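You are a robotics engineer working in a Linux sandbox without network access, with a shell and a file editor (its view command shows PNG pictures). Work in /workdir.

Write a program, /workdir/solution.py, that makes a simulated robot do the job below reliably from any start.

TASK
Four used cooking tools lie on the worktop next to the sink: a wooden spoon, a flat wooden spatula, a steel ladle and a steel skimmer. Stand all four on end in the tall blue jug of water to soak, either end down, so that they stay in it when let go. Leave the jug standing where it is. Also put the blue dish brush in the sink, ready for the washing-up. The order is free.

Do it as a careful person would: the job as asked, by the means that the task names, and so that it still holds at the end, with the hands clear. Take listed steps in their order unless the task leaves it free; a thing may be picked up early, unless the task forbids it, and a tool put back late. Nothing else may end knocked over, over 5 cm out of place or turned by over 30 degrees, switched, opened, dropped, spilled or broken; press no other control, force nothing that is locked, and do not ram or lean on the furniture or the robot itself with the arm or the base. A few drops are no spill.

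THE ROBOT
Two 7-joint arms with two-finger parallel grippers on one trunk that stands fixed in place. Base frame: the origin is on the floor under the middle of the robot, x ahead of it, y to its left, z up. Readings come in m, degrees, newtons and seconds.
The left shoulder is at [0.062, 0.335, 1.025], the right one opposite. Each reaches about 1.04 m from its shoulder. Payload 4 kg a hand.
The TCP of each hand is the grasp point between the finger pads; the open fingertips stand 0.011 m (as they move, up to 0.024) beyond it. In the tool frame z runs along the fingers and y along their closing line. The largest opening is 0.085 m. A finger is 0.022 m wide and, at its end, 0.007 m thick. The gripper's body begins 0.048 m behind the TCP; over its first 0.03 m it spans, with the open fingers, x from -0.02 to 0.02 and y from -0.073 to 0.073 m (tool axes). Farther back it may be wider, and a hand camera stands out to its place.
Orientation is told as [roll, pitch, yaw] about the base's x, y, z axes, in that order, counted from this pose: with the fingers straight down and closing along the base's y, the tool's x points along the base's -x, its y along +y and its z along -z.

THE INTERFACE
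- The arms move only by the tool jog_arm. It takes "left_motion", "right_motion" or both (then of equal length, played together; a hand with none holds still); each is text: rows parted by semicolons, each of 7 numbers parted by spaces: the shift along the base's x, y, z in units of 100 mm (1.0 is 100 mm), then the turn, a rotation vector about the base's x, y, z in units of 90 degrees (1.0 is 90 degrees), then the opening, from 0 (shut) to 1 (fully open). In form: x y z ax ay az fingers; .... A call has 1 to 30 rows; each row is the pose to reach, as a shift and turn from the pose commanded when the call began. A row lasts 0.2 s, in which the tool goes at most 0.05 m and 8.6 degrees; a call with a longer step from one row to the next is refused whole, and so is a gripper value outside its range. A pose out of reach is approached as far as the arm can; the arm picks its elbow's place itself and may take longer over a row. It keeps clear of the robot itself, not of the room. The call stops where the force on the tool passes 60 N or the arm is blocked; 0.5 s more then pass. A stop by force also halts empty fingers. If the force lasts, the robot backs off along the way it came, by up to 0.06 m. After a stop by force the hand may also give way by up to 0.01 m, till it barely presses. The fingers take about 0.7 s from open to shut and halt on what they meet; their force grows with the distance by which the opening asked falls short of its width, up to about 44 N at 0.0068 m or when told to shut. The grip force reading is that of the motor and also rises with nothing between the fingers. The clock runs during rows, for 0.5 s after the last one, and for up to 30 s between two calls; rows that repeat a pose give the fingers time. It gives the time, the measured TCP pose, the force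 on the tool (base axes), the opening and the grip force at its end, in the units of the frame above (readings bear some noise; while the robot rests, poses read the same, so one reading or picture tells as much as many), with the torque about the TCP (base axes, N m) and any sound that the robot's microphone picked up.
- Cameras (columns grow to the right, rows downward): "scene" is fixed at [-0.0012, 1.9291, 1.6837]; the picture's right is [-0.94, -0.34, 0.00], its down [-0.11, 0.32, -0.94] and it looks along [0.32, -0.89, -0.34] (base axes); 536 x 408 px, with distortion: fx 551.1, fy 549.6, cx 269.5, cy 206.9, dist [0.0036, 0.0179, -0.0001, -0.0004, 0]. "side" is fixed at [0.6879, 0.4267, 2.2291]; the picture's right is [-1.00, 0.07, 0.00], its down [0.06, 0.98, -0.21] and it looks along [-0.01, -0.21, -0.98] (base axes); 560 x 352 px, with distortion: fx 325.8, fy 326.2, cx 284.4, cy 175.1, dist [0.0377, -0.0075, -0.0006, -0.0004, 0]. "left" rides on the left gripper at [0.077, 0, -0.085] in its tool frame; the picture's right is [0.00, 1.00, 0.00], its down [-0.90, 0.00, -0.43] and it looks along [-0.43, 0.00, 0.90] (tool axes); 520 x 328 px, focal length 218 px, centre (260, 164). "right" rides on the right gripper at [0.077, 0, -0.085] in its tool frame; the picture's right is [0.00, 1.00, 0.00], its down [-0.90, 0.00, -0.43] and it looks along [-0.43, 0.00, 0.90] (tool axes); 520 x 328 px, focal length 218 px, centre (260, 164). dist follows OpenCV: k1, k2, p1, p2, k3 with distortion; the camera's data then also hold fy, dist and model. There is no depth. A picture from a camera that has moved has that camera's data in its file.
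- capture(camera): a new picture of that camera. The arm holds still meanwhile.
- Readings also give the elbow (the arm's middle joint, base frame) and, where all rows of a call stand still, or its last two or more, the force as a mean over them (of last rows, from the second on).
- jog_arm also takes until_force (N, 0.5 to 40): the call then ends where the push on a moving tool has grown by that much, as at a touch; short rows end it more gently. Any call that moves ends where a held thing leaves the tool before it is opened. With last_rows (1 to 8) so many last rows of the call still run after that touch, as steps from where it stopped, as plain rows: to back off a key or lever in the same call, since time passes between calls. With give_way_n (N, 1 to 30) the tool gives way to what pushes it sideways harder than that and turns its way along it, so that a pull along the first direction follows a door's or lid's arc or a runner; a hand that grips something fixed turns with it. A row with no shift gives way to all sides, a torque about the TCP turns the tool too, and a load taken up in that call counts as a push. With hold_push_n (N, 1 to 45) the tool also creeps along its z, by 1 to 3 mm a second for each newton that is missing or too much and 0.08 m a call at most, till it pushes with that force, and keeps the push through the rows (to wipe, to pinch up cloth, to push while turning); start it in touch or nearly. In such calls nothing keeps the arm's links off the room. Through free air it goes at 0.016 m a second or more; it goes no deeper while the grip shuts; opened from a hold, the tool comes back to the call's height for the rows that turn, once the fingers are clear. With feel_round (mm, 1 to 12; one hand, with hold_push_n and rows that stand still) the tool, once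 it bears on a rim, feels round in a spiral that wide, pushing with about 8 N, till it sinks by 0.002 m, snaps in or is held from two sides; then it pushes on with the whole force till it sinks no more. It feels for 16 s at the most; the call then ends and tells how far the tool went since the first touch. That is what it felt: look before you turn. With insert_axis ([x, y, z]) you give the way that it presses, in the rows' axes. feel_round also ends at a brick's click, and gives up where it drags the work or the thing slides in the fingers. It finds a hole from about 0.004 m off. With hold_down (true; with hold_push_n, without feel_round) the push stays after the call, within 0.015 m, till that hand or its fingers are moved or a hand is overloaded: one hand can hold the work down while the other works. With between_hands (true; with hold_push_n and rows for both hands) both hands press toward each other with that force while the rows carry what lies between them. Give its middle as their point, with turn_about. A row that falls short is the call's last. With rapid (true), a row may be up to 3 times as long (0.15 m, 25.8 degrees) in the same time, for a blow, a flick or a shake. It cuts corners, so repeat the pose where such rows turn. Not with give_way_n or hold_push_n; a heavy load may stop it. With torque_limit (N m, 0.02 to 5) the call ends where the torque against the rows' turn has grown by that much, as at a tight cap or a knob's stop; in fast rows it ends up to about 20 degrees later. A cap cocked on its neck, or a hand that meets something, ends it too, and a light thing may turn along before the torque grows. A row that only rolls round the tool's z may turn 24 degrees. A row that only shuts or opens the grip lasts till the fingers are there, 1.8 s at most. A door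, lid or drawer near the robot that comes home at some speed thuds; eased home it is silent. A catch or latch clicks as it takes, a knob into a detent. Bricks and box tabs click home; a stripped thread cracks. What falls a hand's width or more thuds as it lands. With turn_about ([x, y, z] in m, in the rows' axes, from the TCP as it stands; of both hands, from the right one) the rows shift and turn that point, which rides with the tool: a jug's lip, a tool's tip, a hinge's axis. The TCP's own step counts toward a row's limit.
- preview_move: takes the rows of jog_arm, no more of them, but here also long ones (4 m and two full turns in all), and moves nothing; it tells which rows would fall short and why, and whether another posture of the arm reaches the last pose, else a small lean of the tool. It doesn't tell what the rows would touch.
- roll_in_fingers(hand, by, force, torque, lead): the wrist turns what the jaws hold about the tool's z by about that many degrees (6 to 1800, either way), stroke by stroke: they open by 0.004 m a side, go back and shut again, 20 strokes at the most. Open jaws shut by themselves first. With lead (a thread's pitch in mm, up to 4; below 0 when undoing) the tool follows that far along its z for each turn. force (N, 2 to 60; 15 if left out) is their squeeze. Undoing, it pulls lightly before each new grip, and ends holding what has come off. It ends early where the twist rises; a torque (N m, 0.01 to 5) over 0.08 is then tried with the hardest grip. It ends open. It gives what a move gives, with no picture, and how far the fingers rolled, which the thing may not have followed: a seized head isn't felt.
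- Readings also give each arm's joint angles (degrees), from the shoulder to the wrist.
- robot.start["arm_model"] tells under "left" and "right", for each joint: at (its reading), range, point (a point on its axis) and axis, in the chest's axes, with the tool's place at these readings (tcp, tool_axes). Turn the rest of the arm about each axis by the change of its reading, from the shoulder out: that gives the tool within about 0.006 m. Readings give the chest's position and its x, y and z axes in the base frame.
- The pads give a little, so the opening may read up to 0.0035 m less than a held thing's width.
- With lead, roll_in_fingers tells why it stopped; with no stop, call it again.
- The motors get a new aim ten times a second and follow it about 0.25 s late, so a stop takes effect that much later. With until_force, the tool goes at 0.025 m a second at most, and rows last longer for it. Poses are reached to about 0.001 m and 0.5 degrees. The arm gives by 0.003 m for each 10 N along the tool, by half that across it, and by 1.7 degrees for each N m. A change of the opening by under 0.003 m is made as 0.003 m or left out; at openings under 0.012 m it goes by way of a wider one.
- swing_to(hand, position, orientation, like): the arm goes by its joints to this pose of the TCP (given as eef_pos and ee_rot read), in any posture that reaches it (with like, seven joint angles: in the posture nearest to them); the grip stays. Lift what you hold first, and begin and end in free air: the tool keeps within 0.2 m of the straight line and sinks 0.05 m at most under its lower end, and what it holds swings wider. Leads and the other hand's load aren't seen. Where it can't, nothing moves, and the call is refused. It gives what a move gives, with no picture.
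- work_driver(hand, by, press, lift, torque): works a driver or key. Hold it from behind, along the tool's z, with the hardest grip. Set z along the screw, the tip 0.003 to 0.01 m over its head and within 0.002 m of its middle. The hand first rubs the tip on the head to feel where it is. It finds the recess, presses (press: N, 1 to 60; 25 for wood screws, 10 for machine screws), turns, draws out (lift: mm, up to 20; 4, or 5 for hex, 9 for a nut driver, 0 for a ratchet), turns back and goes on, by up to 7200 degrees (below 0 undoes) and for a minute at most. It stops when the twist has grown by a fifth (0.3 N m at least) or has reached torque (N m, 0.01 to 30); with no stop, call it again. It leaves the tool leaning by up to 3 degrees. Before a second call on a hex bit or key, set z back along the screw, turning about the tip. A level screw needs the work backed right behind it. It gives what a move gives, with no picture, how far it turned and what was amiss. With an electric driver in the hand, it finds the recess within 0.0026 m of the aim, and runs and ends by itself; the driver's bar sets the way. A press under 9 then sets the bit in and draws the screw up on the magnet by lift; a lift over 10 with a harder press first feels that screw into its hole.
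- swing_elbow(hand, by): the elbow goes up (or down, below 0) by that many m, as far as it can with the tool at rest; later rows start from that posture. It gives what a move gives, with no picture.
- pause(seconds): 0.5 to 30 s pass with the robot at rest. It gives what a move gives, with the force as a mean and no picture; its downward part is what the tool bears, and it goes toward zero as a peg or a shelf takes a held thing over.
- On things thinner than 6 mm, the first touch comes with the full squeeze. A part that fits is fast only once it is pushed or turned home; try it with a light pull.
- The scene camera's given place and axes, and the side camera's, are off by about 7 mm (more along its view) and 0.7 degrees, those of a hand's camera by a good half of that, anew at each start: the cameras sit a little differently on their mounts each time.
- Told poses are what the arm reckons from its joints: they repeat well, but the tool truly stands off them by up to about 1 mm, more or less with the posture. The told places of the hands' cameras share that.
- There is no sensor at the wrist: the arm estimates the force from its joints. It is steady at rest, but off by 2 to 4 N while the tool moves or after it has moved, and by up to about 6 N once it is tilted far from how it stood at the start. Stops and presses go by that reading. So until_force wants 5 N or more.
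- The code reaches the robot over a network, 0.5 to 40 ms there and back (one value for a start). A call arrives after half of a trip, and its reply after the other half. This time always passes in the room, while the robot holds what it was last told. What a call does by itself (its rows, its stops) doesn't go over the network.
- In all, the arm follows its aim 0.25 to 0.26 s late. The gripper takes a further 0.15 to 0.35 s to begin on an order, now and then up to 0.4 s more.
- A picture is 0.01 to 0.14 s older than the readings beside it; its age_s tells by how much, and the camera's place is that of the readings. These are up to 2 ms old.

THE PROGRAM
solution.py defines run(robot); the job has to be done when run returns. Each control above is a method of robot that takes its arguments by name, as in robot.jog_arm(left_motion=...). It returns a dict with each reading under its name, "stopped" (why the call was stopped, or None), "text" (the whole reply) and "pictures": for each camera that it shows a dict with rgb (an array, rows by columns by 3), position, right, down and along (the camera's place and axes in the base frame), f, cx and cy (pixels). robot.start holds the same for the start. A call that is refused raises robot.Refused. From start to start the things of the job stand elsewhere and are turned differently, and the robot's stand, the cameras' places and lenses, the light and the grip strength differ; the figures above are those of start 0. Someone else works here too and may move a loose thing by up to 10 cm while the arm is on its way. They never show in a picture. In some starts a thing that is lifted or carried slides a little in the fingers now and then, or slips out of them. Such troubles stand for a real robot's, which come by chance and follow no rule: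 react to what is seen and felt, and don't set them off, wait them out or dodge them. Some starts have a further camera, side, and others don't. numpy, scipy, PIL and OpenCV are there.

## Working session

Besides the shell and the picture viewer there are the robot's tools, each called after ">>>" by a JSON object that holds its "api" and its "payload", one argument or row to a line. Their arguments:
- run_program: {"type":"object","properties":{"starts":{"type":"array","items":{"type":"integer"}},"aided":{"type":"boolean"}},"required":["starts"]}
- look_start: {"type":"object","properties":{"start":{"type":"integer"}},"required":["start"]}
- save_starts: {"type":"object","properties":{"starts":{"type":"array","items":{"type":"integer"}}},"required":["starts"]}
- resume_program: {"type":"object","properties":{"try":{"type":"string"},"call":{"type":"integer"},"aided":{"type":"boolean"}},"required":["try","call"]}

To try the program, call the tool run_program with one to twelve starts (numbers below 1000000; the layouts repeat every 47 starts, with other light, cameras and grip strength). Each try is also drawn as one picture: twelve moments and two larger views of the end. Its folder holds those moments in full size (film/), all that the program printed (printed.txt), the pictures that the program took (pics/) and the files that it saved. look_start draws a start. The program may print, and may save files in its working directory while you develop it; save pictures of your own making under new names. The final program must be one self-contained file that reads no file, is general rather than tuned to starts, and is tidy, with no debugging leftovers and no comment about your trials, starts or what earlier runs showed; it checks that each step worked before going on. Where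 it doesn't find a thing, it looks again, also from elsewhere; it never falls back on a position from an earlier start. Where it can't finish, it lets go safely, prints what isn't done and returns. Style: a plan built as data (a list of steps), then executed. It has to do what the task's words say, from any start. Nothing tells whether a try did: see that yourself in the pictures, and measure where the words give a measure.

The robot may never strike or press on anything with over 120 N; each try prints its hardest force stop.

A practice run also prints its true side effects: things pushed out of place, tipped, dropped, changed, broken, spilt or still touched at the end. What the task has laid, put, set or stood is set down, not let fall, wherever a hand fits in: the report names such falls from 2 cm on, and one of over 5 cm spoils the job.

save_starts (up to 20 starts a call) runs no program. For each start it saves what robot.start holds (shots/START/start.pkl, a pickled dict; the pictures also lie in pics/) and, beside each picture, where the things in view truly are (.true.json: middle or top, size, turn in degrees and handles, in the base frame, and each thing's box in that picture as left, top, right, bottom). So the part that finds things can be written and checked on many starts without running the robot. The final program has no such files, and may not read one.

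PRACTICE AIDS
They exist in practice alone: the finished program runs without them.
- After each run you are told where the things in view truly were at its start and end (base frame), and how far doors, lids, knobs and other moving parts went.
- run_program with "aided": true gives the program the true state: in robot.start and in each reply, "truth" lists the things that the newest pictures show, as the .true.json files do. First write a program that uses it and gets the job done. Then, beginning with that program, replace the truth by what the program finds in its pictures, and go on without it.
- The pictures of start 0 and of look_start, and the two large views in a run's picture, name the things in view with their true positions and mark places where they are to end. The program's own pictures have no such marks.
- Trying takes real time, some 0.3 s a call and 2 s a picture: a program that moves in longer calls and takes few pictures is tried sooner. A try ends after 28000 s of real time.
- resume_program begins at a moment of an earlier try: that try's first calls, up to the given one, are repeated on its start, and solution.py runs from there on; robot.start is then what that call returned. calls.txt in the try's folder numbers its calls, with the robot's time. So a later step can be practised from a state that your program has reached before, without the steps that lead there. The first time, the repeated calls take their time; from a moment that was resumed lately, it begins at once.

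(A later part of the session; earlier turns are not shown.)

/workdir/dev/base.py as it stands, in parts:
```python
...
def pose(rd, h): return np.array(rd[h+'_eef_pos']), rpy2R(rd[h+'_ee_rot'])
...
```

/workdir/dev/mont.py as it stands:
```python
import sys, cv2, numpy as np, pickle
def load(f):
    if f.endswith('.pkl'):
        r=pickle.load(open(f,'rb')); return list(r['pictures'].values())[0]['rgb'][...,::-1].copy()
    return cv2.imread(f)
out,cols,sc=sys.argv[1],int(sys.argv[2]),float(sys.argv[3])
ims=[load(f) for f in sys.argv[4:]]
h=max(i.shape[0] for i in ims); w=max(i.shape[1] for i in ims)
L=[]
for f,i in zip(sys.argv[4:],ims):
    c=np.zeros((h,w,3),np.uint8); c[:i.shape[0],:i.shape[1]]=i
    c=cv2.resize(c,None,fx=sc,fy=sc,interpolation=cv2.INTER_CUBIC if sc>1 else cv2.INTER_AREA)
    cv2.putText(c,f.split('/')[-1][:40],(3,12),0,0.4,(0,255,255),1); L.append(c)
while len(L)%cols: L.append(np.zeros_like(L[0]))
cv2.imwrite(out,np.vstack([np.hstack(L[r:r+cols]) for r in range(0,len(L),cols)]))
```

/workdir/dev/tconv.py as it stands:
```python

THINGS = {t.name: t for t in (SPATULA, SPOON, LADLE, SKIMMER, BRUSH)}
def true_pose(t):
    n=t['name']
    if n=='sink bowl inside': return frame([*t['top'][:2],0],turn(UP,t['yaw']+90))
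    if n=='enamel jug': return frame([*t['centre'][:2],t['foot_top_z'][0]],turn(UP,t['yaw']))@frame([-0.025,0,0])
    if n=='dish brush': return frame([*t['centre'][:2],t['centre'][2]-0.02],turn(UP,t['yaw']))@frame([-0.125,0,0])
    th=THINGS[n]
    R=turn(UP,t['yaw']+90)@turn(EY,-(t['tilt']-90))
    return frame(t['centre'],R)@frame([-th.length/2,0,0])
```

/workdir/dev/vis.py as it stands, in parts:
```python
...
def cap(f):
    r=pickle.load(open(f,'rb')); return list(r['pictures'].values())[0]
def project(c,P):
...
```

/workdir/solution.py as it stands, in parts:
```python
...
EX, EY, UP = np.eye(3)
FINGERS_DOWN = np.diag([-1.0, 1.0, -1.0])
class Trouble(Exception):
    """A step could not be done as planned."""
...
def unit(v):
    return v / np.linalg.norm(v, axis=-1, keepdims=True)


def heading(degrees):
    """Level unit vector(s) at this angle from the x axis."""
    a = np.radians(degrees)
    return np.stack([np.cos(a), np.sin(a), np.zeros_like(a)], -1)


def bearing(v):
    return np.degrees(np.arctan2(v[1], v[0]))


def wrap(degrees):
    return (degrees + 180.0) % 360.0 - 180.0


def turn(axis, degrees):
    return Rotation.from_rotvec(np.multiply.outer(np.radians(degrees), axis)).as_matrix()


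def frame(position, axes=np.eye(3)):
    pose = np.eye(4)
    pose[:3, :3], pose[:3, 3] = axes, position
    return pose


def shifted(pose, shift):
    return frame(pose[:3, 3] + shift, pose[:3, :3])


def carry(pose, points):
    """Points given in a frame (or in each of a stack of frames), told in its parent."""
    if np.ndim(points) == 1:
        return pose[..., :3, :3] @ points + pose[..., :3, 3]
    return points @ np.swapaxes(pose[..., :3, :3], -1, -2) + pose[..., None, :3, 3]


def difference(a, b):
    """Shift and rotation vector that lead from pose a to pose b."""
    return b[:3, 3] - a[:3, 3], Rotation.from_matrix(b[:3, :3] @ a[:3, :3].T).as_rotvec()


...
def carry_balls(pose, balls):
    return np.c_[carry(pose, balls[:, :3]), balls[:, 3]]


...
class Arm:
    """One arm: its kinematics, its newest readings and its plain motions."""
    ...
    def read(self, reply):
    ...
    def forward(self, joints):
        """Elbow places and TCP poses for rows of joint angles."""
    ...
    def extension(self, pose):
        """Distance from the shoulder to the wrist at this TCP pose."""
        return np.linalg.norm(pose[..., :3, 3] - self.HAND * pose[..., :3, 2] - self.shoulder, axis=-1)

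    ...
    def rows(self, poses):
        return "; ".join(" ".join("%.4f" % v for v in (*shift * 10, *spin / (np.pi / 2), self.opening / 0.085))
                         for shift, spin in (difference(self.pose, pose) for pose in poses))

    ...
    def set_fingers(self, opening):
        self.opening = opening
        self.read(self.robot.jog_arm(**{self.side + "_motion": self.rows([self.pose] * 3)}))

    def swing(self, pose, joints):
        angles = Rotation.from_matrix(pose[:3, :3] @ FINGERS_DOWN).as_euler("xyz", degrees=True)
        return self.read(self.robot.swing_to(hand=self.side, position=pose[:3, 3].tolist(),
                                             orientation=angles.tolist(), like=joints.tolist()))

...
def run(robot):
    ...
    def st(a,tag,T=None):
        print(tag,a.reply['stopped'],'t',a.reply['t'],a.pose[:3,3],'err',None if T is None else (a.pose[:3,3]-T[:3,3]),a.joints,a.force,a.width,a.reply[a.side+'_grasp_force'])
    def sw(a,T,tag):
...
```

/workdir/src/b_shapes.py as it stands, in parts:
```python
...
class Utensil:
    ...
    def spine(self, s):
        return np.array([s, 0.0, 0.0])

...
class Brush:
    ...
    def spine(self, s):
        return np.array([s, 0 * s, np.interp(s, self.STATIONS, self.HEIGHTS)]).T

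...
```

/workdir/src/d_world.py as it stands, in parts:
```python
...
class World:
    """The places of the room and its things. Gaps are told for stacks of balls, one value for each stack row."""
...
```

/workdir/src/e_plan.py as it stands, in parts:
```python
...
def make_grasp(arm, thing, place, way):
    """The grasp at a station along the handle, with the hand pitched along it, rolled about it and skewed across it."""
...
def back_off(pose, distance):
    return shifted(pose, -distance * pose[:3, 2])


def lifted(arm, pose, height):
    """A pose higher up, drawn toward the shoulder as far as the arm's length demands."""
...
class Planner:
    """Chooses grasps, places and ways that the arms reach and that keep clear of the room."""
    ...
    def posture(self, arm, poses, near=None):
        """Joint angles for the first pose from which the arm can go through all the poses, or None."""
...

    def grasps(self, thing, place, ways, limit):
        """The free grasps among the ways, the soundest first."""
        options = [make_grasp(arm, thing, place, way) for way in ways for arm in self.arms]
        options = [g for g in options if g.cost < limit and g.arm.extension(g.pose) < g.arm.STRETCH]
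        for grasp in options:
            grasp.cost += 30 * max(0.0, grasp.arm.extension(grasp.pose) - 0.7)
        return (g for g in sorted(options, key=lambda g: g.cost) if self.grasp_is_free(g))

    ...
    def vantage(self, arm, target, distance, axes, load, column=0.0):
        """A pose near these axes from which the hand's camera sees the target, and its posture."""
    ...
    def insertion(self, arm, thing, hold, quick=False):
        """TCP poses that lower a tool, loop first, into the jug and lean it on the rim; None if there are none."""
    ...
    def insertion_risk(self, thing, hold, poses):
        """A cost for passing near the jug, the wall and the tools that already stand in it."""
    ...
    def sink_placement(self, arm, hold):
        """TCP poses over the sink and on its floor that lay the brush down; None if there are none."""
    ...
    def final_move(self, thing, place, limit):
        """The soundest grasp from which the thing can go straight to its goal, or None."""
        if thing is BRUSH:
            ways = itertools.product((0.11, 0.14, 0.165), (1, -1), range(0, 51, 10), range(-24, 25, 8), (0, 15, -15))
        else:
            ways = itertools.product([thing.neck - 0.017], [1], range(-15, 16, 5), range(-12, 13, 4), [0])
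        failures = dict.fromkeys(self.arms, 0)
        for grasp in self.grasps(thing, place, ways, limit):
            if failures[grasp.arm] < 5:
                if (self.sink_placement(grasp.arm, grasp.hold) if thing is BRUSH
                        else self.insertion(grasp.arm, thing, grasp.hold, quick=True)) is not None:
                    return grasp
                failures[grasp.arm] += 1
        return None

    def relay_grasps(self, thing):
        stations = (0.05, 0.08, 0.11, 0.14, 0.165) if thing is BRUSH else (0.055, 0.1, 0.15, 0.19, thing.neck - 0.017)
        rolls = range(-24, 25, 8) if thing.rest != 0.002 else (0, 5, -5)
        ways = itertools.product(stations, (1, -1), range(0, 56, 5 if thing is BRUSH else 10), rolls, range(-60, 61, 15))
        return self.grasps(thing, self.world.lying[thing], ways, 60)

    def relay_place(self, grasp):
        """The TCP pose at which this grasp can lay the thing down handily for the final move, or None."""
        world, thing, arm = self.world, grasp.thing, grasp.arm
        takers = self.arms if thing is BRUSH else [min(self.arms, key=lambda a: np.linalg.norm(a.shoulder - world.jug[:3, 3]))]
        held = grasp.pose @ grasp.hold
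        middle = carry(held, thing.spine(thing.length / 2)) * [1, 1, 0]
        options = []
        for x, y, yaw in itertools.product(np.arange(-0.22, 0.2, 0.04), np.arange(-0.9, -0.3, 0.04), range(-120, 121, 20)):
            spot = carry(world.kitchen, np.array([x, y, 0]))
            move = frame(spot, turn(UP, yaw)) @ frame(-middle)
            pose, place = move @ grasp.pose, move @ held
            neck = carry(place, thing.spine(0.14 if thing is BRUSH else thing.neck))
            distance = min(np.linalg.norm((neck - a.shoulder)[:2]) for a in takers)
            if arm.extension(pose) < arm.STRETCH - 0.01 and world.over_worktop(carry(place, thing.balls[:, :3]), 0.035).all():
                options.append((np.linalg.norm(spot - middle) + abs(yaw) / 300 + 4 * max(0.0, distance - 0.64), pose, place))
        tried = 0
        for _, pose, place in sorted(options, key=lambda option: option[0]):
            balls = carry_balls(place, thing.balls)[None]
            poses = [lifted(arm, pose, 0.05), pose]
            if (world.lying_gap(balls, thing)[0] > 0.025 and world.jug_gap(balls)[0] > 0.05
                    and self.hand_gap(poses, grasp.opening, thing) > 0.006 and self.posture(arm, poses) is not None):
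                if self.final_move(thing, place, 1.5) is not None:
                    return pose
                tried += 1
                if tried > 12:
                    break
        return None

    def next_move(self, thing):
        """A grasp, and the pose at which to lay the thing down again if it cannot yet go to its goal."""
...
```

```bash
cd /workdir; python3 - <<'E'
p='/workdir/src/e_plan.py'; s=open(p).read()
s=s.replace('''    def grasps(self, thing, place, ways, limit):
        """The free grasps among the ways, the soundest first."""
        options = [make_grasp(arm, thing, place, way) for way in ways for arm in self.arms]''','''    def nearest_arm(self, point):
        return min(self.arms, key=lambda arm: np.linalg.norm(arm.shoulder - point))

    def finishers(self, thing):
        """The arms that may take a thing to its goal."""
        return self.arms if thing is BRUSH else [self.nearest_arm(self.world.jug[:3, 3])]

    def grasps(self, arms, thing, place, ways, limit):
        """The free grasps among the ways, the soundest first."""
        options = [make_grasp(arm, thing, place, way) for way in ways for arm in arms]''')
s=s.replace('self.grasps(thing, place, ways, limit)','self.grasps(self.finishers(thing), thing, place, ways, limit)').replace('self.grasps(thing, self.world.lying[thing], ways, 60)','self.grasps(self.arms, thing, self.world.lying[thing], ways, 60)')
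s=s.replace('''        takers = self.arms if thing is BRUSH else [min(self.arms, key=lambda a: np.linalg.norm(a.shoulder - world.jug[:3, 3]))]
''','').replace('for a in takers)','for a in self.finishers(thing))')
open(p,'w').write(s)
E
cat > dev/aided_job.py <<'E'
import pickle
np.set_printoptions(precision=4,suppress=True,linewidth=200)
NO_LOAD=np.zeros((0,4))
class Job:
    def __init__(self, robot):
        self.robot=robot; self.arms=[Arm(robot,'left'),Arm(robot,'right')]; self.world=World(); self.planner=Planner(self.world,self.arms)
        self.T={t['name']:t for t in robot.start['truth']}; self.n=0; self.load={a:NO_LOAD for a in self.arms}; self.held=None
        self.sync()
    def sync(self):
        w=self.world; w.kitchen=true_pose(self.T['sink bowl inside']); w.jug=true_pose(self.T['enamel jug'])
        for n,th in THINGS.items():
            t=self.T[n]
            if th is self.held or th in w.soaking:
                w.lying.pop(th,None)
                if th in w.soaking:
                    c=np.array(t['centre']); el=np.radians(t['tilt']-90); d=unit((c-w.jug[:3,3])*[1,1,0]); x=d*np.cos(el)+UP*abs(np.sin(el))
                    y=heading(t['yaw']+180.); y=unit(y-x*(x@y)); w.soaking[th]=frame(c-x*th.length/2,np.c_[x,y,np.cross(x,y)])
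            else: w.lying[th]=true_pose(t)
    def shot(self, cam, tag):
        r=self.robot.capture(camera=cam); self.n+=1
        old=dict(self.T); self.T.update({t['name']:t for t in r['truth']})
        for n,t in self.T.items():
            if n in old and 'centre' in t and (self.held is None or n!=self.held.name) and np.linalg.norm(np.subtract(t['centre'],old[n]['centre']))>0.004 and not(n in THINGS and THINGS[n] in self.world.soaking): print('   MOVED',n,old[n]['centre'],t['centre'],t.get('yaw'),t.get('tilt'),'at',tag)
        pickle.dump(dict(pictures=r['pictures'],truth=self.T,tag=tag,poses={a.side:(a.pose,a.width) for a in self.arms}),open('cap_%03d_%s.pkl'%(self.n,tag),'wb'))
        self.sync()
    def inhand(self,g,tag):
        self.shot(g.arm.side,tag); t=self.T[g.thing.name]
        mid=np.array([g.thing.length/2,0,0.02 if g.thing is BRUSH else 0]); want=carry(g.arm.pose@g.hold,mid)
        print('   hold',tag,'off(mm, hand)',np.round(1000*g.arm.pose[:3,:3].T@(t['centre']-want)),'tilt',t['tilt'],'w',g.arm.width,g.arm.reply[g.arm.side+'_grasp_force'],'t',g.arm.reply['t'])
    def travel(self, arm, pose, joints=None):
        if joints is None: joints=self.planner.posture(arm,[pose],arm.joints)
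        if joints is None: raise Trouble('out of reach')
        route=self.planner.route(arm,joints,self.load[arm])
        if route is None: raise Trouble('no route')
        stops=[]
        for a,b in zip([arm.joints]+route,route): stops+=list(np.linspace(a,b,int(np.abs(b-a).max()/50)+2)[1:])
        poses=arm.forward(np.array(stops))[1]; poses[-1]=pose
        for q,p in zip(stops,poses):
            s=arm.swing(p,q)
            if s: raise Trouble('swing: '+s)
            if np.abs(arm.joints-q).max()>15: print('   posture off',arm.joints,q)
    def glide(self,arm,poses,**kw):
        s=arm.glide(poses,**kw); e=difference(arm.pose,poses[-1])
        if s or np.linalg.norm(e[0])>0.003: print('   glide',s and s[:70],e[0],np.degrees(np.linalg.norm(e[1])).round(1),arm.joints,arm.force)
        return s
    def park(self,arm):
        s=np.sign(arm.shoulder[1])
        self.travel(arm,frame([0.42,0.42*s,1.3],turn(UP,-25*s)@turn(EY,-45)@turn(UP,180)@FINGERS_DOWN))
    def survey(self):
        for arm in self.arms:
            s=np.sign(arm.shoulder[1])
            for az in (45,0,-30):
                self.travel(arm,frame(arm.shoulder*[1,1,0]+0.42*heading(az*s*1.)+1.33*UP,turn(UP,az*s)@turn(EY,-40)@turn(UP,180)@FINGERS_DOWN)); self.shot(arm.side,'survey')
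            self.park(arm)
    def touch(self,arm,pose,step=0.0012):
        s=arm.glide([pose],step=step,until_force=6); return s
    def pick(self,g):
        arm,th=g.arm,g.thing
        arm.set_fingers(0.085)
        v=self.planner.vantage(arm,carry(self.world.lying[th],th.spine(th.length*0.6)),0.24,g.pose[:3,:3],NO_LOAD)
        if v is None: print('   no vantage')
        else: self.travel(arm,*v); self.shot(arm.side,'look_'+th.name.split()[-1])
        return g
    def take(self,g):
        arm,th=g.arm,g.thing
        arm.set_fingers(g.opening)
        poses=[lifted(arm,g.pose,0.05),lifted(arm,g.pose,0.025),g.pose]
        self.travel(arm,poses[0],self.planner.posture(arm,poses,arm.joints)); self.shot(arm.side,'hover_'+th.name.split()[-1])
        low=shifted(g.pose,0.008*UP); self.glide(arm,[poses[1],low],step=0.012); self.glide(arm,[low])
        if g.floor_gap<0.003:
            s=self.touch(arm,shifted(g.pose,-0.006*UP)); print('   touch',bool(s),arm.pose[:3,3]-g.pose[:3,3],arm.force)
            self.glide(arm,[shifted(arm.pose,0.0015*UP)])
        else: self.glide(arm,[g.pose],step=0.004)
        arm.set_fingers(0.0); self.held=th
        g.hold=np.linalg.inv(arm.pose)@g.pose@g.hold; g.hold[1,3]-=carry(g.hold,th.spine(g.way[0]))[1]; g.pose=arm.pose.copy()
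        self.inhand(g,'shut_'+th.name.split()[-1])
        if th is SKIMMER and SPATULA in self.world.lying: pass
        self.glide(arm,[lifted(arm,arm.pose,0.03),lifted(arm,arm.pose,0.07)],step=0.012)
        self.load[arm]=carry_balls(g.hold,th.balls); self.inhand(g,'lift_'+th.name.split()[-1])
        if arm.width<0.004: self.held=None; self.load[arm]=NO_LOAD; raise Trouble('lost')
    def release(self,g,opening):
        g.arm.set_fingers(opening); self.held=None; self.load[g.arm]=NO_LOAD
    def to_jug(self,g):
        arm,th=g.arm,g.thing; w=self.world; n=th.name.split()[-1]
        rim=w.jug[:3,3]+0.15*UP; az=bearing(rim-arm.shoulder)
        v=self.planner.vantage(arm,rim,0.33,turn(UP,az+32*np.sign(arm.shoulder[1]))@turn(EY,-65)@turn(UP,180)@FINGERS_DOWN,self.load[arm],column=0.65*np.sign(arm.shoulder[1]))
        if v is None: print('   no jug vantage')
        else: self.travel(arm,*v); self.inhand(g,'jugview_'+n)
        poses=self.planner.insertion(arm,th,g.hold)
        if poses is None: raise Trouble('no insertion')
        fin=poses[-1]@g.hold; print('   plan lean az',round(wrap(bearing(fin[:3,0])-az)),'lean',round(np.degrees(np.arccos(fin[2,0]))),'risk',self.planner.insertion_risk(th,g.hold,poses).round(2))
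        self.travel(arm,poses[0],self.planner.posture(arm,poses,arm.joints)); self.inhand(g,'entry_'+n)
        other=[a for a in self.arms if a is not arm][0]
        self.shot(other.side,'watch_'+n)
        s=self.glide(arm,[poses[1]],step=0.005,until_force=6); self.inhand(g,'mid_'+n)
        s=self.glide(arm,[shifted(poses[2],0.012*UP)],step=0.003,until_force=6)
        s=self.touch(arm,shifted(poses[2],-0.012*UP)); print('   floor',bool(s),arm.pose[:3,3]-poses[2][:3,3],arm.force)
        dz=(arm.pose[2,3]-poses[2][2,3]+0.002)*UP
        self.inhand(g,'floor_'+n)
        self.glide(arm,[shifted(poses[2],dz),shifted(poses[3],dz)],step=0.006,step_degrees=2); self.inhand(g,'lean_'+n); before=self.T[th.name]['centre']
        self.release(g,0.032); w.soaking[th]=None
        self.glide(arm,[back_off(arm.pose,0.05),back_off(arm.pose,0.11)],step=0.01); self.shot(arm.side,'after_'+n)
        arm.set_fingers(0.085)
        v=self.planner.vantage(arm,w.jug[:3,3]+0.2*UP,0.22,turn(UP,az)@turn(EY,-65)@turn(UP,180)@FINGERS_DOWN,NO_LOAD)
        if v: self.travel(arm,*v); self.shot(arm.side,'check_'+n)
        print('   drop',round(before[2]-self.T[th.name]['centre'][2],3),'jug',self.T['enamel jug']['centre'],self.T['enamel jug']['yaw'],self.T['enamel jug']['tilt'])
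        for k in w.soaking:
            t=self.T[k.name]; d=np.array(t['centre'])-w.jug[:3,3]; print('     in jug',k.name,'az',round(wrap(bearing(d)-az)),'rho %.3f'%np.hypot(*d[:2]),'lean',180-t['tilt'],'yaw',round(wrap(t['yaw']-az)),t['foot_top_z'])
    def to_sink(self,g):
        arm=g.arm; poses=self.planner.sink_placement(arm,g.hold)
        if poses is None: raise Trouble('no sink place')
        self.travel(arm,poses[0],self.planner.posture(arm,poses,arm.joints)); self.inhand(g,'oversink')
        self.glide(arm,[*poses[1:-1],shifted(poses[-1],0.015*UP)],step=0.012)
        s=self.touch(arm,shifted(poses[-1],-0.02*UP),0.0015); print('   sink floor',bool(s),arm.pose[:3,3]-poses[-1][:3,3],arm.force)
        self.glide(arm,[shifted(arm.pose,0.0015*UP)]); self.inhand(g,'insink')
        self.release(g,0.05); self.glide(arm,list(poses[-2::-1]),step=0.015); self.shot(arm.side,'after_brush')
    def lay(self,g,pose):
        arm=g.arm; poses=[lifted(arm,pose,0.07),lifted(arm,pose,0.025),shifted(pose,0.008*UP)]
        self.travel(arm,poses[0],self.planner.posture(arm,poses,arm.joints)); self.inhand(g,'overspot')
        self.glide(arm,poses[1:],step=0.012); self.touch(arm,shifted(pose,-0.008*UP)); self.glide(arm,[shifted(arm.pose,0.0015*UP)])
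        self.release(g,min(g.opening,0.05)); self.glide(arm,poses[1::-1],step=0.012); self.shot(arm.side,'laid')
    def do(self,th):
        last=None
        for k in range(5):
            try:
                g,spot=self.planner.next_move(th)
                for a in self.arms:
                    if a is not g.arm and a is self.busy: self.park(a)
                self.busy=g.arm
                self.pick(g); g2,spot=self.planner.next_move(th)
                if g2.arm is not g.arm: continue
                g=g2; print(th.name,g.arm.side,g.way,'relay' if spot is not None else '')
                self.take(g)
                if spot is not None: self.lay(g,spot); continue
                (self.to_sink if th is BRUSH else self.to_jug)(g); return
            except (Trouble,self.robot.Refused) as e:
                print('TROUBLE',e)
                if self.held is not None and g.arm.width>0.004: raise
                self.held=None; self.load[g.arm]=NO_LOAD; self.shot('side','trouble'); print(self.T[th.name])
def run(robot):
    j=Job(robot); j.busy=None; j.survey()
    for th in (BRUSH,SPATULA,LADLE,SKIMMER,SPOON): j.do(th)
    j.park(j.busy); j.shot('scene','end')
E
cat src/{a_head,b_shapes,c_arm,d_world,e_plan}.py dev/tconv.py dev/aided_job.py > solution.py
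```

```text
(no output)
```

>>> {"api": "run_program", "payload": {
  "starts": [1],
  "aided": true
}}

```text
start 1: the program crashed; ended at 241 s after 171 calls; force stops 0; side effects: tool rail ladle is still touched; picture: runs/005_start1/film.png
truly, at the start (base frame, m): wooden spoon middle [0.667, 0.028, 0.904], turned 0.0 degrees; enamel jug middle [0.981, -0.296, 0.995], turned 57.0 degrees; wooden spatula middle [0.557, -0.027, 0.904], turned 0.0 degrees; ladle middle [0.675, -0.349, 0.913], turned 158.0 degrees; skimmer middle [0.577, -0.308, 0.902], turned 0.0 degrees; dish brush middle [0.882, -0.035, 0.92], turned -176.0 degrees; sink bowl inside top [0.767, 0.44, 0.73], turned -90.0 degrees
truly, at the end (base frame, m): wooden spoon middle [0.668, 0.027, 0.904], turned -1.0 degrees; enamel jug middle [0.981, -0.296, 0.995], turned 57.0 degrees; wooden spatula middle [0.697, -0.16, 0.902], turned -25.0 degrees; ladle middle [0.68, -0.452, 1.221], turned -126.0 degrees; skimmer middle [0.577, -0.308, 0.902], turned 0.0 degrees; dish brush middle [0.768, 0.525, 0.75], turned -151.0 degrees; sink bowl inside top [0.767, 0.44, 0.73], turned -90.0 degrees
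truly, parts that move: tap spout turns from 0 (shut) to 60 (open) degrees: 0 at the start, 0 to 0 on the way, 0 at the end; tap lever turns from 0 (shut) to 40 (open) degrees: -0 at the start, -0 to -0 on the way, -0 at the end; left sink unit sink cupboard door turns from 0 (shut) to 94 (open) degrees: 0 at the start, 0 to 0 on the way, 0 at the end
'tilt': 90, 'foot_top_z': [0.9, 0.904]}
wooden spatula right (0.21500000000000002, 1, 5, -4, 0) 
   touch False [ 0.0004 -0.0001 -0.0024] [-0.5 -1.5  4.1]
   hold shut_spatula off(mm, hand) [-1.  0. -0.] tilt 90 w 0.0118 44.0 t 208.5
   glide stopped in row 7 (right hand): the held thing left the tool; the comma [-0.0007  0.0015  0.0034] 0.2 [18.8 54.5 -0.9 30.1  0.7 89.3 36.9] [-1.1 -1.1 -0.8]
   hold lift_spatula off(mm, hand) [-5. 14. 63.] tilt 89 w 0.0 35.4 t 210.4
TROUBLE lost
{'name': 'wooden spatula', 'centre': [0.696, -0.16, 0.905], 'size': [0.056, 0.004, 0.32], 'yaw': -25.0, 'tilt': 89, 'foot_top_z': [0.9, 0.91]}
ladle right (0.22499999999999998, 1, 0, 0, 0) 
   hold shut_ladle off(mm, hand) [-1.  1.  0.] tilt 90 w 0.0118 44.0 t 230.6
   hold lift_ladle off(mm, hand) [-0.  1.  0.] tilt 90 w 0.0118 43.8 t 232.6
   hold jugview_ladle off(mm, hand) [-0.  0. -0.] tilt 156 w 0.0118 44.1 t 239.7
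   plan lean az -20 lean 17 risk 0.0
TROUBLE it found no way there; nothing moved
Traceback (most recent call last):
  File "solution.py", line 846, in run
    for th in (BRUSH,SPATULA,LADLE,SKIMMER,SPOON): j.do(th)
                                                   ~~~~^^^^
  File "solution.py", line 839, in do
    (self.to_sink if th is BRUSH else self.to_jug)(g); return
    ~~~~~~~~~~~~~~~~~~~~~~~~~~~~~~~~~~~~~~~~~~~~~~^^^
  File "solution.py", line 796, in to_jug
    self.travel(arm,poses[0],self.planner.posture(arm,poses,arm.joints)); self.inhand(g,'entry_'+n)
    ~~~~~~~~~~~^^^^^^^^^^^^^^^^^^^^^^^^^^^^^^^^^^^^^^^^^^^^^^^^^^^^^^^^^
  File "solution.py", line 743, in travel
    s=arm.swing(p,q)
  File "solution.py", line 290, in swing
    return self.read(self.robot.swing_to(hand=self.side, position=pose[:3, 3].tolist(),
                     ~~~~~~~~~~~~~~~~~~~^^^^^^^^^^^^^^^^^^^^^^^^^^^^^^^^^^^^^^^^^^^^^^^
Refused: it found no way there; nothing moved
```

```bash
cd /workdir; R=runs/005_start1; head -42 $R/printed.txt | cut -c1-230; ls $R | grep cap_ | tr '\n' ' '
```

```text
dish brush left (0.14, -1, 40, -8, 0) 
   MOVED dish brush [0.882, -0.035, 0.92] [0.827, -0.073, 0.92] -175.0 4 at hover_brush
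   glide None [-0.0003 -0.0003 -0.0031] 0.5 [ 30.3  64.    1.5  31.8  19.9  47.7 -45.6] [-1.3  1.   2.1]
   glide None [-0.0004  0.0012 -0.0106] 0.6 [ 30.2  64.1   1.3  31.7  19.7  47.5 -45.4] [-3.9  1.3 12.7]
   hold shut_brush off(mm, hand) [-43.   7. -35.] tilt 6 w 0.0 30.7 t 60.2
   glide None [ 0.0024 -0.0033  0.0209] 2.2 [ 30.4  60.4   0.9  29.2  18.9  54.9 -42.9] [-1.   1.9 -2.2]
   hold lift_brush off(mm, hand) [-65.  10.  13.] tilt 4 w 0.0 30.8 t 62.1
TROUBLE lost
{'name': 'dish brush', 'centre': [0.825, -0.05, 0.92], 'size': [0.25, 0.05, 0.039], 'yaw': -177.0, 'tilt': 4, 'foot_top_z': [0.898, 0.941], 'handles': [[0.89, -0.046, 0.913]]}
dish brush left (0.14, -1, 30, -8, 0) 
   hold shut_brush off(mm, hand) [-0. -0.  0.] tilt 3 w 0.0185 43.5 t 76.0
   hold lift_brush off(mm, hand) [1. 0. 0.] tilt 3 w 0.0185 44.4 t 77.9
   hold oversink off(mm, hand) [-0. -0. -0.] tilt 3 w 0.0185 43.8 t 84.3
   sink floor True [ 0.0005  0.0004 -0.0003] [-2.4  1.1 -0.7]
   hold insink off(mm, hand) [-1.  0.  0.] tilt 3 w 0.0185 43.9 t 93.2
wooden spatula right (0.21500000000000002, 1, 0, 0, 0) 
   touch True [ 0.0001  0.0005 -0.0026] [-0.7 -1.3  2.7]
   hold shut_spatula off(mm, hand) [ 0. -0. -0.] tilt 89 w 0.0118 43.9 t 121.7
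   hold lift_spatula off(mm, hand) [ 0. -0.  1.] tilt 89 w 0.0118 43.8 t 123.7
TROUBLE swing: stopped (right hand): the held thing left the tool; the commanded pose is now the measured one
   MOVED wooden spatula [0.557, -0.027, 0.974] [0.619, 0.072, 0.906] -14.0 91 at trouble
{'name': 'wooden spatula', 'centre': [0.619, 0.072, 0.906], 'size': [0.056, 0.004, 0.32], 'yaw': -14.0, 'tilt': 91, 'foot_top_z': [0.897, 0.915]}
wooden spatula right (0.19, 1, 10, 0, 0) relay
   touch False [-0.0001 -0.     -0.0028] [-0.2 -1.2  5.8]
   hold shut_spatula off(mm, hand) [ 0.  0. -0.] tilt 91 w 0.0126 44.0 t 148.1
   glide None [0.     0.0009 0.0033] 0.1 [33.6 55.  -1.5 29.4 -5.4 88.1 41.5] [ 0.7 -1.  -0.8]
   hold lift_spatula off(mm, hand) [-0. -1. -0.] tilt 91 w 0.0126 43.9 t 150.0
   hold overspot off(mm, hand) [-0. -0. -1.] tilt 91 w 0.0126 44.0 t 151.6
   MOVED wooden spatula [0.706, -0.14, 0.978] [0.707, -0.14, 0.902] -34.0 90 at laid
wooden spatula right (0.21500000000000002, 1, 5, -4, 0) 
   touch True [-0.0002 -0.0002 -0.0022] [-0.4 -0.9  1.4]
   hold shut_spatula off(mm, hand) [0. 0. 0.] tilt 90 w 0.0 35.1 t 175.4
   hold lift_spatula off(mm, hand) [13. 10. 70.] tilt 90 w 0.0 35.2 t 177.3
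TROUBLE lost
{'name': 'wooden spatula', 'centre': [0.706, -0.141, 0.902], 'size': [0.056, 0.004, 0.32], 'yaw': -34.0, 'tilt': 90, 'foot_top_z': [0.9, 0.904]}
wooden spatula right (0.21500000000000002, 1, 5, -4, 0) 
   touch True [-0.0004 -0.0001 -0.0021] [-0.6 -0.9  1.1]
   hold shut_spatula off(mm, hand) [-0.  0. -0.] tilt 90 w 0.0 35.1 t 192.3
   hold lift_spatula off(mm, hand) [14. 10. 71.] tilt 90 w 0.0 35.8 t 194.2
TROUBLE lost
{'name': 'wooden spatula', 'centre': [0.706, -0.141, 0.902], 'size': [0.056, 0.004, 0.32], 'yaw': -34.0, 'tilt': 90, 'foot_top_z': [0.9, 0.904]}
wooden spatula right (0.21500000000000002, 1, 5, -4, 0) 
cap_001_survey.pkl cap_002_survey.pkl cap_003_survey.pkl cap_004_survey.pkl cap_005_survey.pkl cap_006_survey.pkl cap_007_look_brush.pkl cap_008_hover_brush.pkl cap_009_shut_brush.pkl cap_010_lift_brush.pkl cap_011_trouble.pkl cap_012_look_brush.pkl cap_013_hover_brush.pkl cap_014_shut_brush.pkl cap_015_lift_brush.pkl cap_016_oversink.pkl cap_017_insink.pkl cap_018_after_brush.pkl cap_019_look_spatula.pkl cap_020_hover_spatula.pkl cap_021_shut_spatula.pkl cap_022_lift_spatula.pkl cap_023_trouble.pkl cap_024_look_spatula.pkl cap_025_hover_spatula.pkl cap_026_shut_spatula.pkl cap_027_lift_spatula.pkl cap_028_overspot.pkl cap_029_laid.pkl cap_030_look_spatula.pkl cap_031_hover_spatula.pkl cap_032_shut_spatula.pkl cap_033_lift_spatula.pkl cap_034_trouble.pkl cap_035_look_spatula.pkl cap_036_hover_spatula.pkl cap_037_shut_spatula.pkl cap_038_lift_spatula.pkl cap_039_trouble.pkl cap_040_look_spatula.pkl cap_041_hover_spatula.pkl cap_042_shut_spatula.pkl cap_043_lift_spatula.pkl cap_044_trouble.pkl cap_045_look_ladle.pkl cap_046_hover_ladle.pkl cap_047_shut_ladle.pkl cap_048_lift_ladle.pkl cap_049_jugview_ladle.pkl 
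```

```bash
cd /workdir; R=runs/005_start1; python3 dev/mont.py pics/m.png 4 0.8 $R/cap_{002_survey,004_survey,007_look_brush,013_hover_brush,015_lift_brush,017_insink,019_look_spatula,021_shut_spatula,023_trouble,032_shut_spatula,047_shut_ladle,049_jugview_ladle}.pkl; tail -5 $R/calls.txt; grep -n "" $R/calls.txt | sed -n 58,72p | tr '\n' ';'
```

```text
166 235.5 s swing_to
167 237.6 s swing_to
168 239.7 s swing_to
169 239.7 s capture
170 241.0 s swing_to
58:58 93.2 s jog_arm;59:59 93.2 s capture;60:60 95.0 s jog_arm;61:61 98.7 s jog_arm;62:62 98.7 s capture;63:63 101.5 s swing_to;64:64 104.2 s swing_to;65:65 105.3 s jog_arm;66:66 108.0 s swing_to;67:67 109.8 s swing_to;68:68 109.8 s capture;69:69 112.7 s jog_arm;70:70 113.9 s swing_to;71:71 113.9 s capture;72:72 115.4 s jog_arm;
```

View /workdir/pics/m.png

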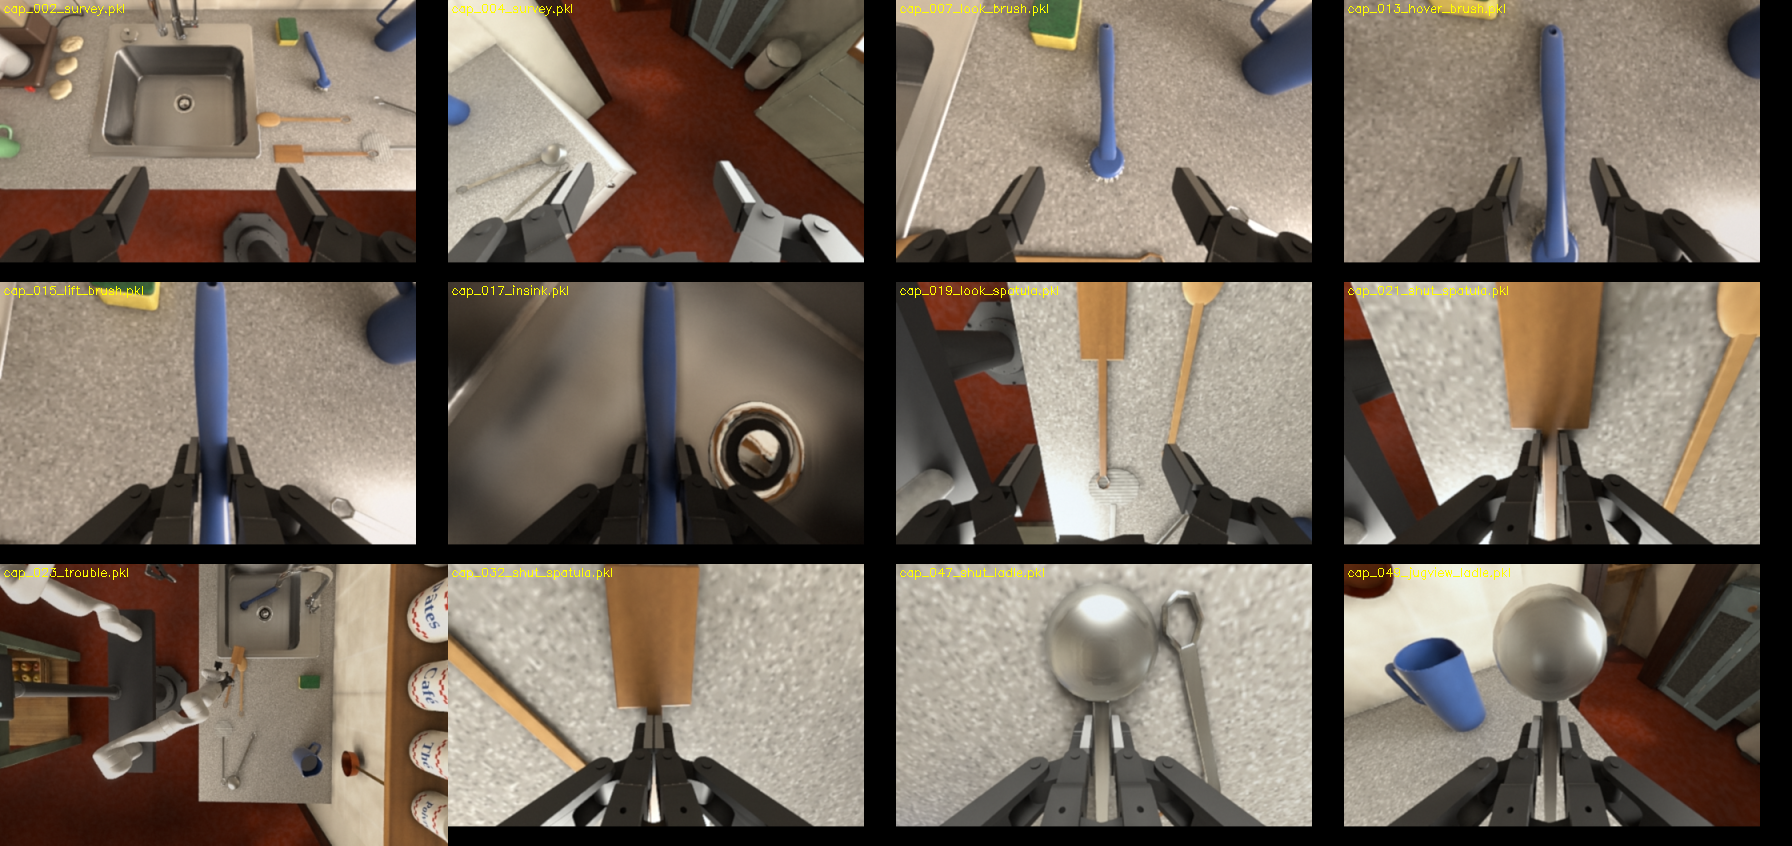

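```bash
cd /workdir; cat src/{a_head,b_shapes,c_arm,d_world,e_plan}.py dev/tconv.py > solution.py; cat >> solution.py <<'E'
np.set_printoptions(precision=3,suppress=True,linewidth=200)
def run(robot):
    print(robot.start['text']); print(robot.start.keys())
    R=Arm(robot,'right'); L=Arm(robot,'left'); w=World()
    w.kitchen=frame([0.767,0.44,0]); w.jug=frame([0.981,-0.296,0.9],turn(UP,57))@frame([-0.025,0,0]); P=Planner(w,[L,R])
    g=make_grasp(R,LADLE,frame([0.7,-0.2,0.913],turn(UP,248)),(0.225,1,0,0,0))
    poses=P.insertion(R,LADLE,g.hold); q=P.posture(R,poses,R.joints); print(poses[0],q,R.extension(poses))
    print(R.forward(q[None])[1][0])
    print(robot.preview_move(right_motion=R.rows([poses[0]]))['text'])
    for d in (0,0.005,0.01,0.02,0.04):
        p=back_off(poses[0],d); q=P.posture(R,[p],R.joints)
        try: R.swing(p,q); print('ok',d,q,R.joints,R.pose); break
        except robot.Refused as e: print(d,q,e)
E
```

```text
(no output)
```

>>> {"api": "resume_program", "payload": {
  "try": "runs/005_start1",
  "call": 170,
  "aided": true
}}

```text
start 1: the program ran to its end; ended at 241 s after 6 calls; force stops 0; side effects: tool rail ladle is still touched; picture: runs/006_start1/film.png
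truly, at the start (base frame, m): wooden spoon middle [0.667, 0.028, 0.904], turned 0.0 degrees; enamel jug middle [0.981, -0.296, 0.995], turned 57.0 degrees; wooden spatula middle [0.557, -0.027, 0.904], turned 0.0 degrees; ladle middle [0.675, -0.349, 0.913], turned 158.0 degrees; skimmer middle [0.577, -0.308, 0.902], turned 0.0 degrees; dish brush middle [0.882, -0.035, 0.92], turned -176.0 degrees; sink bowl inside top [0.767, 0.44, 0.73], turned -90.0 degrees
truly, at the end (base frame, m): wooden spoon middle [0.668, 0.027, 0.904], turned -1.0 degrees; enamel jug middle [0.981, -0.296, 0.995], turned 57.0 degrees; wooden spatula middle [0.697, -0.16, 0.902], turned -25.0 degrees; ladle middle [0.68, -0.452, 1.221], turned -126.0 degrees; skimmer middle [0.577, -0.308, 0.902], turned 0.0 degrees; dish brush middle [0.768, 0.525, 0.75], turned -151.0 degrees; sink bowl inside top [0.767, 0.44, 0.73], turned -90.0 degrees
truly, parts that move: tap spout turns from 0 (shut) to 60 (open) degrees: 0 at the start, 0 to 0 on the way, 0 at the end; tap lever turns from 0 (shut) to 40 (open) degrees: -0 at the start, -0 to -0 on the way, -0 at the end; left sink unit sink cupboard door turns from 0 (shut) to 94 (open) degrees: 0 at the start, 0 to 0 on the way, 0 at the end
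t: 241.0
left_eef_pos: [0.4198, 0.42, 1.3003]
left_ee_rot: [-0.1, 45.0, 154.9]
left_wrist_force: [-0.5, 0.3, -1.1]
left_wrist_torque: [-0.31, -0.17, -0.12]
left_gripper_width: 0.05
left_grasp_force: 0.1
left_joint angles: [-12.1, -10.6, 27.4, 84.8, -35.3, 83.8, 62.3]
left_elbow: [-0.014, 0.32, 1.439]
right_eef_pos: [0.6737, -0.4634, 1.2877]
right_ee_rot: [-33.1, 70.3, 112.9]
right_wrist_force: [-4.3, 0.5, -1.6]
right_wrist_torque: [-0.25, -0.03, 0.11]
right_gripper_width: 0.0118
right_grasp_force: 43.4
right_joint angles: [1.4, 7.8, -2.9, 94.4, 79.2, 35.8, -99.3]
right_elbow: [0.117, -0.334, 1.442]
chest position: [-0.0002, 0.0002, 1.0247]
chest axes: [[1.0, -0.0001, 0.0], [0.0001, 1.0, 0.0], [0.0, 0.0, 1.0]]
dict_keys(['stopped', 'text', 't', 'left_eef_pos', 'left_ee_rot', 'left_wrist_force', 'left_wrist_torque', 'left_gripper_width', 'left_grasp_force', 'left_joint angles', 'left_elbow', 'right_eef_pos', 'right_ee_rot', 'right_wrist_force', 'right_wrist_torque', 'right_gripper_width', 'right_grasp_force', 'right_joint angles', 'right_elbow', 'chest position', 'chest axes', 'truth', 'pictures', 'arm_model'])
[[ 0.     0.014  1.     0.943]
 [-0.    -1.     0.014 -0.315]
 [ 1.    -0.     0.     1.339]
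 [ 0.     0.     0.     1.   ]] [  7.301  38.694  14.021  54.756  53.761  -5.565 -62.37 ] [0.655 0.597 0.581 0.658]
[[-0.     0.014  1.     0.946]
 [-0.    -1.     0.014 -0.314]
 [ 1.    -0.     0.     1.337]
 [ 0.     0.     0.     1.   ]]
every row is in reach
0 [  7.301  38.694  14.021  54.756  53.761  -5.565 -62.37 ] it found no way there; nothing moved
0.005 [  7.575  37.889  14.248  56.259  48.719  -6.013 -57.283] it found no way there; nothing moved
0.01 [  7.852  37.099  14.481  57.723  44.557  -6.485 -53.076] it found no way there; nothing moved
0.02 [  8.42   35.56   14.967  60.545  38.204  -7.461 -46.634] it found no way there; nothing moved
0.04 [  9.627  32.614  16.028  65.83   30.329  -9.404 -38.58 ] it found no way there; nothing moved
```

```bash
cd /workdir; python3 - <<'E'
s=open('solution.py').read()
s=s[:s.index("    for d in (0,0.005")].replace("    print(robot.start['text']); print(robot.start.keys())\n","").replace("; print(poses[0],q,R.extension(poses))","").replace("    print(R.forward(q[None])[1][0])\n","")
s+='''    def attempt(tag,p):
        q=P.posture(R,[p],R.joints)
        try: R.swing(p,q); print(tag,'ok',q,R.joints,np.linalg.norm(difference(R.pose,p)[0]),R.reply['t'])
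        except robot.Refused as e: print(tag,q,e)
    home=R.pose.copy()
    attempt('far back',back_off(poses[0],0.2)); attempt('home',home)
    attempt('high',shifted(poses[0],0.06*UP)); attempt('home',home)
    attempt('pitched',poses[0]@frame([0,0,0],turn(EY,8))); attempt('home',home)
    attempt('pitched high',shifted(poses[0]@frame([0,0,0],turn(EY,8)),0.06*UP)); attempt('home',home)
    print(R.glide([poses[0]]),R.joints,R.pose,R.reply['t'])
'''
open('solution.py','w').write(s)
E
```

```text
(no output)
```

>>> {"api": "resume_program", "payload": {
  "try": "runs/005_start1",
  "call": 170
}}

```text
start 1: the program ran to its end; ended at 247 s after 10 calls; force stops 0; side effects: none; picture: runs/007_start1/film.png
truly, at the start (base frame, m): wooden spoon middle [0.667, 0.028, 0.904], turned 0.0 degrees; enamel jug middle [0.981, -0.296, 0.995], turned 57.0 degrees; wooden spatula middle [0.557, -0.027, 0.904], turned 0.0 degrees; ladle middle [0.675, -0.349, 0.913], turned 158.0 degrees; skimmer middle [0.577, -0.308, 0.902], turned 0.0 degrees; dish brush middle [0.882, -0.035, 0.92], turned -176.0 degrees; sink bowl inside top [0.767, 0.44, 0.73], turned -90.0 degrees
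truly, at the end (base frame, m): wooden spoon middle [0.668, 0.027, 0.904], turned -1.0 degrees; enamel jug middle [0.981, -0.296, 0.995], turned 57.0 degrees; wooden spatula middle [0.697, -0.16, 0.902], turned -25.0 degrees; ladle middle [0.869, -0.329, 0.913], turned 175.0 degrees; skimmer middle [0.577, -0.308, 0.902], turned 0.0 degrees; dish brush middle [0.768, 0.525, 0.75], turned -151.0 degrees; sink bowl inside top [0.767, 0.44, 0.73], turned -90.0 degrees; small copper pan middle [1.085, -0.28, 1.318], turned -90.0 degrees; pepper canister middle [1.039, -0.246, 1.72], turned -90.0 degrees; tea canister middle [1.039, -0.128, 1.728], turned -90.0 degrees; pepper canister lid middle [1.039, -0.246, 1.771], turned -90.0 degrees
every row is in reach
far back [  1.028  10.418  -0.243  98.05   -1.439 -18.474   1.408] it found no way there; nothing moved
home ok [  3.753   7.78   -0.305  94.44   78.861  35.532 -99.199] [  1.4   7.8  -2.9  94.4  79.3  35.8 -99.3] 0.00022360679774995434 242.0
high [ -3.869  39.1   -13.413  42.84   35.916   9.821 -27.06 ] it found no way there; nothing moved
home ok [  3.753   7.78   -0.305  94.44   78.861  35.532 -99.199] [  1.4   7.8  -2.9  94.4  79.3  35.8 -99.3] 0.00033166247903550347 242.8
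pitched [  7.688  39.997  14.071  60.342   8.531 -18.204 -17.578] it found no way there; nothing moved
home ok [  3.753   7.78   -0.305  94.44   78.861  35.532 -99.199] [  1.4   7.8  -2.9  94.4  79.3  35.8 -99.3] 0.00024494897427829084 243.5
pitched high [  6.835  39.105  13.735  50.841  23.851  -8.481 -32.819] it found no way there; nothing moved
home ok [  3.753   7.78   -0.305  94.44   78.861  35.532 -99.199] [  1.4   7.8  -2.9  94.4  79.3  35.8 -99.3] 0.00024494897427829084 244.2
None [  -4.3   38.9  -12.1   54.5  127.7    5.4 -120.5] [[-0.     0.016  1.     0.943]
 [-0.005 -1.     0.016 -0.314]
 [ 1.    -0.005  0.     1.339]
 [ 0.     0.     0.     1.   ]] 247.5
```

```bash
cd /workdir; python3 - <<'E'
s=open('solution.py').read()
s=s[:s.index("    home=R.pose.copy()")]
s+='''    R.opening=0
    q0=R.joints.copy(); q1=P.posture(R,[back_off(poses[0],0.2)],R.joints)
    path=np.linspace(q0,q1,6); print(R.forward(path)[1][:,:3,3])
    for q in list(path[1:])+[q0,q1,P.posture(R,[poses[0]],q1)]:
        p=R.forward(q[None])[1][0]
        try: R.swing(p,q); print('ok',q,R.joints,R.reply['t'])
        except robot.Refused as e: print(q,e)
'''
open('solution.py','w').write(s)
E
```

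```text
(no output)
```

>>> {"api": "resume_program", "payload": {
  "try": "runs/005_start1",
  "call": 170
}}

```text
start 1: the program ran to its end; ended at 253 s after 9 calls; force stops 0; side effects: tool rail ladle is still touched; picture: runs/008_start1/film.png
truly, at the start (base frame, m): wooden spoon middle [0.667, 0.028, 0.904], turned 0.0 degrees; enamel jug middle [0.981, -0.296, 0.995], turned 57.0 degrees; wooden spatula middle [0.557, -0.027, 0.904], turned 0.0 degrees; ladle middle [0.675, -0.349, 0.913], turned 158.0 degrees; skimmer middle [0.577, -0.308, 0.902], turned 0.0 degrees; dish brush middle [0.882, -0.035, 0.92], turned -176.0 degrees; sink bowl inside top [0.767, 0.44, 0.73], turned -90.0 degrees
truly, at the end (base frame, m): wooden spoon middle [0.668, 0.027, 0.904], turned -1.0 degrees; enamel jug middle [0.981, -0.296, 0.995], turned 57.0 degrees; wooden spatula middle [0.697, -0.16, 0.902], turned -25.0 degrees; ladle middle [0.961, -0.312, 1.272], turned -90.0 degrees; skimmer middle [0.577, -0.308, 0.902], turned 0.0 degrees; dish brush middle [0.768, 0.525, 0.75], turned -151.0 degrees; sink bowl inside top [0.767, 0.44, 0.73], turned -90.0 degrees; small copper pan middle [1.085, -0.28, 1.318], turned -90.0 degrees; pepper canister middle [1.039, -0.246, 1.72], turned -90.0 degrees; tea canister middle [1.039, -0.128, 1.728], turned -90.0 degrees; pepper canister lid middle [1.039, -0.246, 1.771], turned -90.0 degrees
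every row is in reach
[[ 0.673 -0.463  1.288]
 [ 0.691 -0.406  1.244]
 [ 0.707 -0.35   1.234]
 [ 0.723 -0.31   1.254]
 [ 0.736 -0.297  1.293]
 [ 0.743 -0.316  1.339]]
ok [  1.326   8.324  -2.369  95.13   63.072  24.945 -79.158] [  1.8   8.3  -2.   95.3  63.6  25.1 -79.6] 242.9
ok [  1.251   8.847  -1.837  95.86   46.945  14.09  -59.017] [  1.6   8.8  -1.5  96.2  48.2  13.9 -60.2] 244.7
ok [  1.177   9.371  -1.306  96.59   30.817   3.236 -38.875] [  0.4   9.3  -2.2  96.7  35.8   3.5 -43.7] 246.4
ok [  1.102   9.895  -0.774  97.32   14.689  -7.619 -18.733] [  3.    9.8   1.5  97.4  17.2  -7.7 -21.3] 248.1
ok [  1.028  10.418  -0.243  98.05   -1.439 -18.474   1.408] [  0.9  10.4  -0.3  98.3  -0.6 -18.8   0.7] 250.0
[  1.4   7.8  -2.9  94.4  79.2  35.8 -99.3] it found no way there; nothing moved
ok [  1.028  10.418  -0.243  98.05   -1.439 -18.474   1.408] [  1.   10.4  -0.2  98.3  -0.6 -18.8   0.8] 250.7
ok [ 1.047 38.218 -0.081 54.756 -5.772 -2.99   5.815] [ 2.1 38.1  1.9 54.9 -2.2 -3.   1.2] 253.3
```

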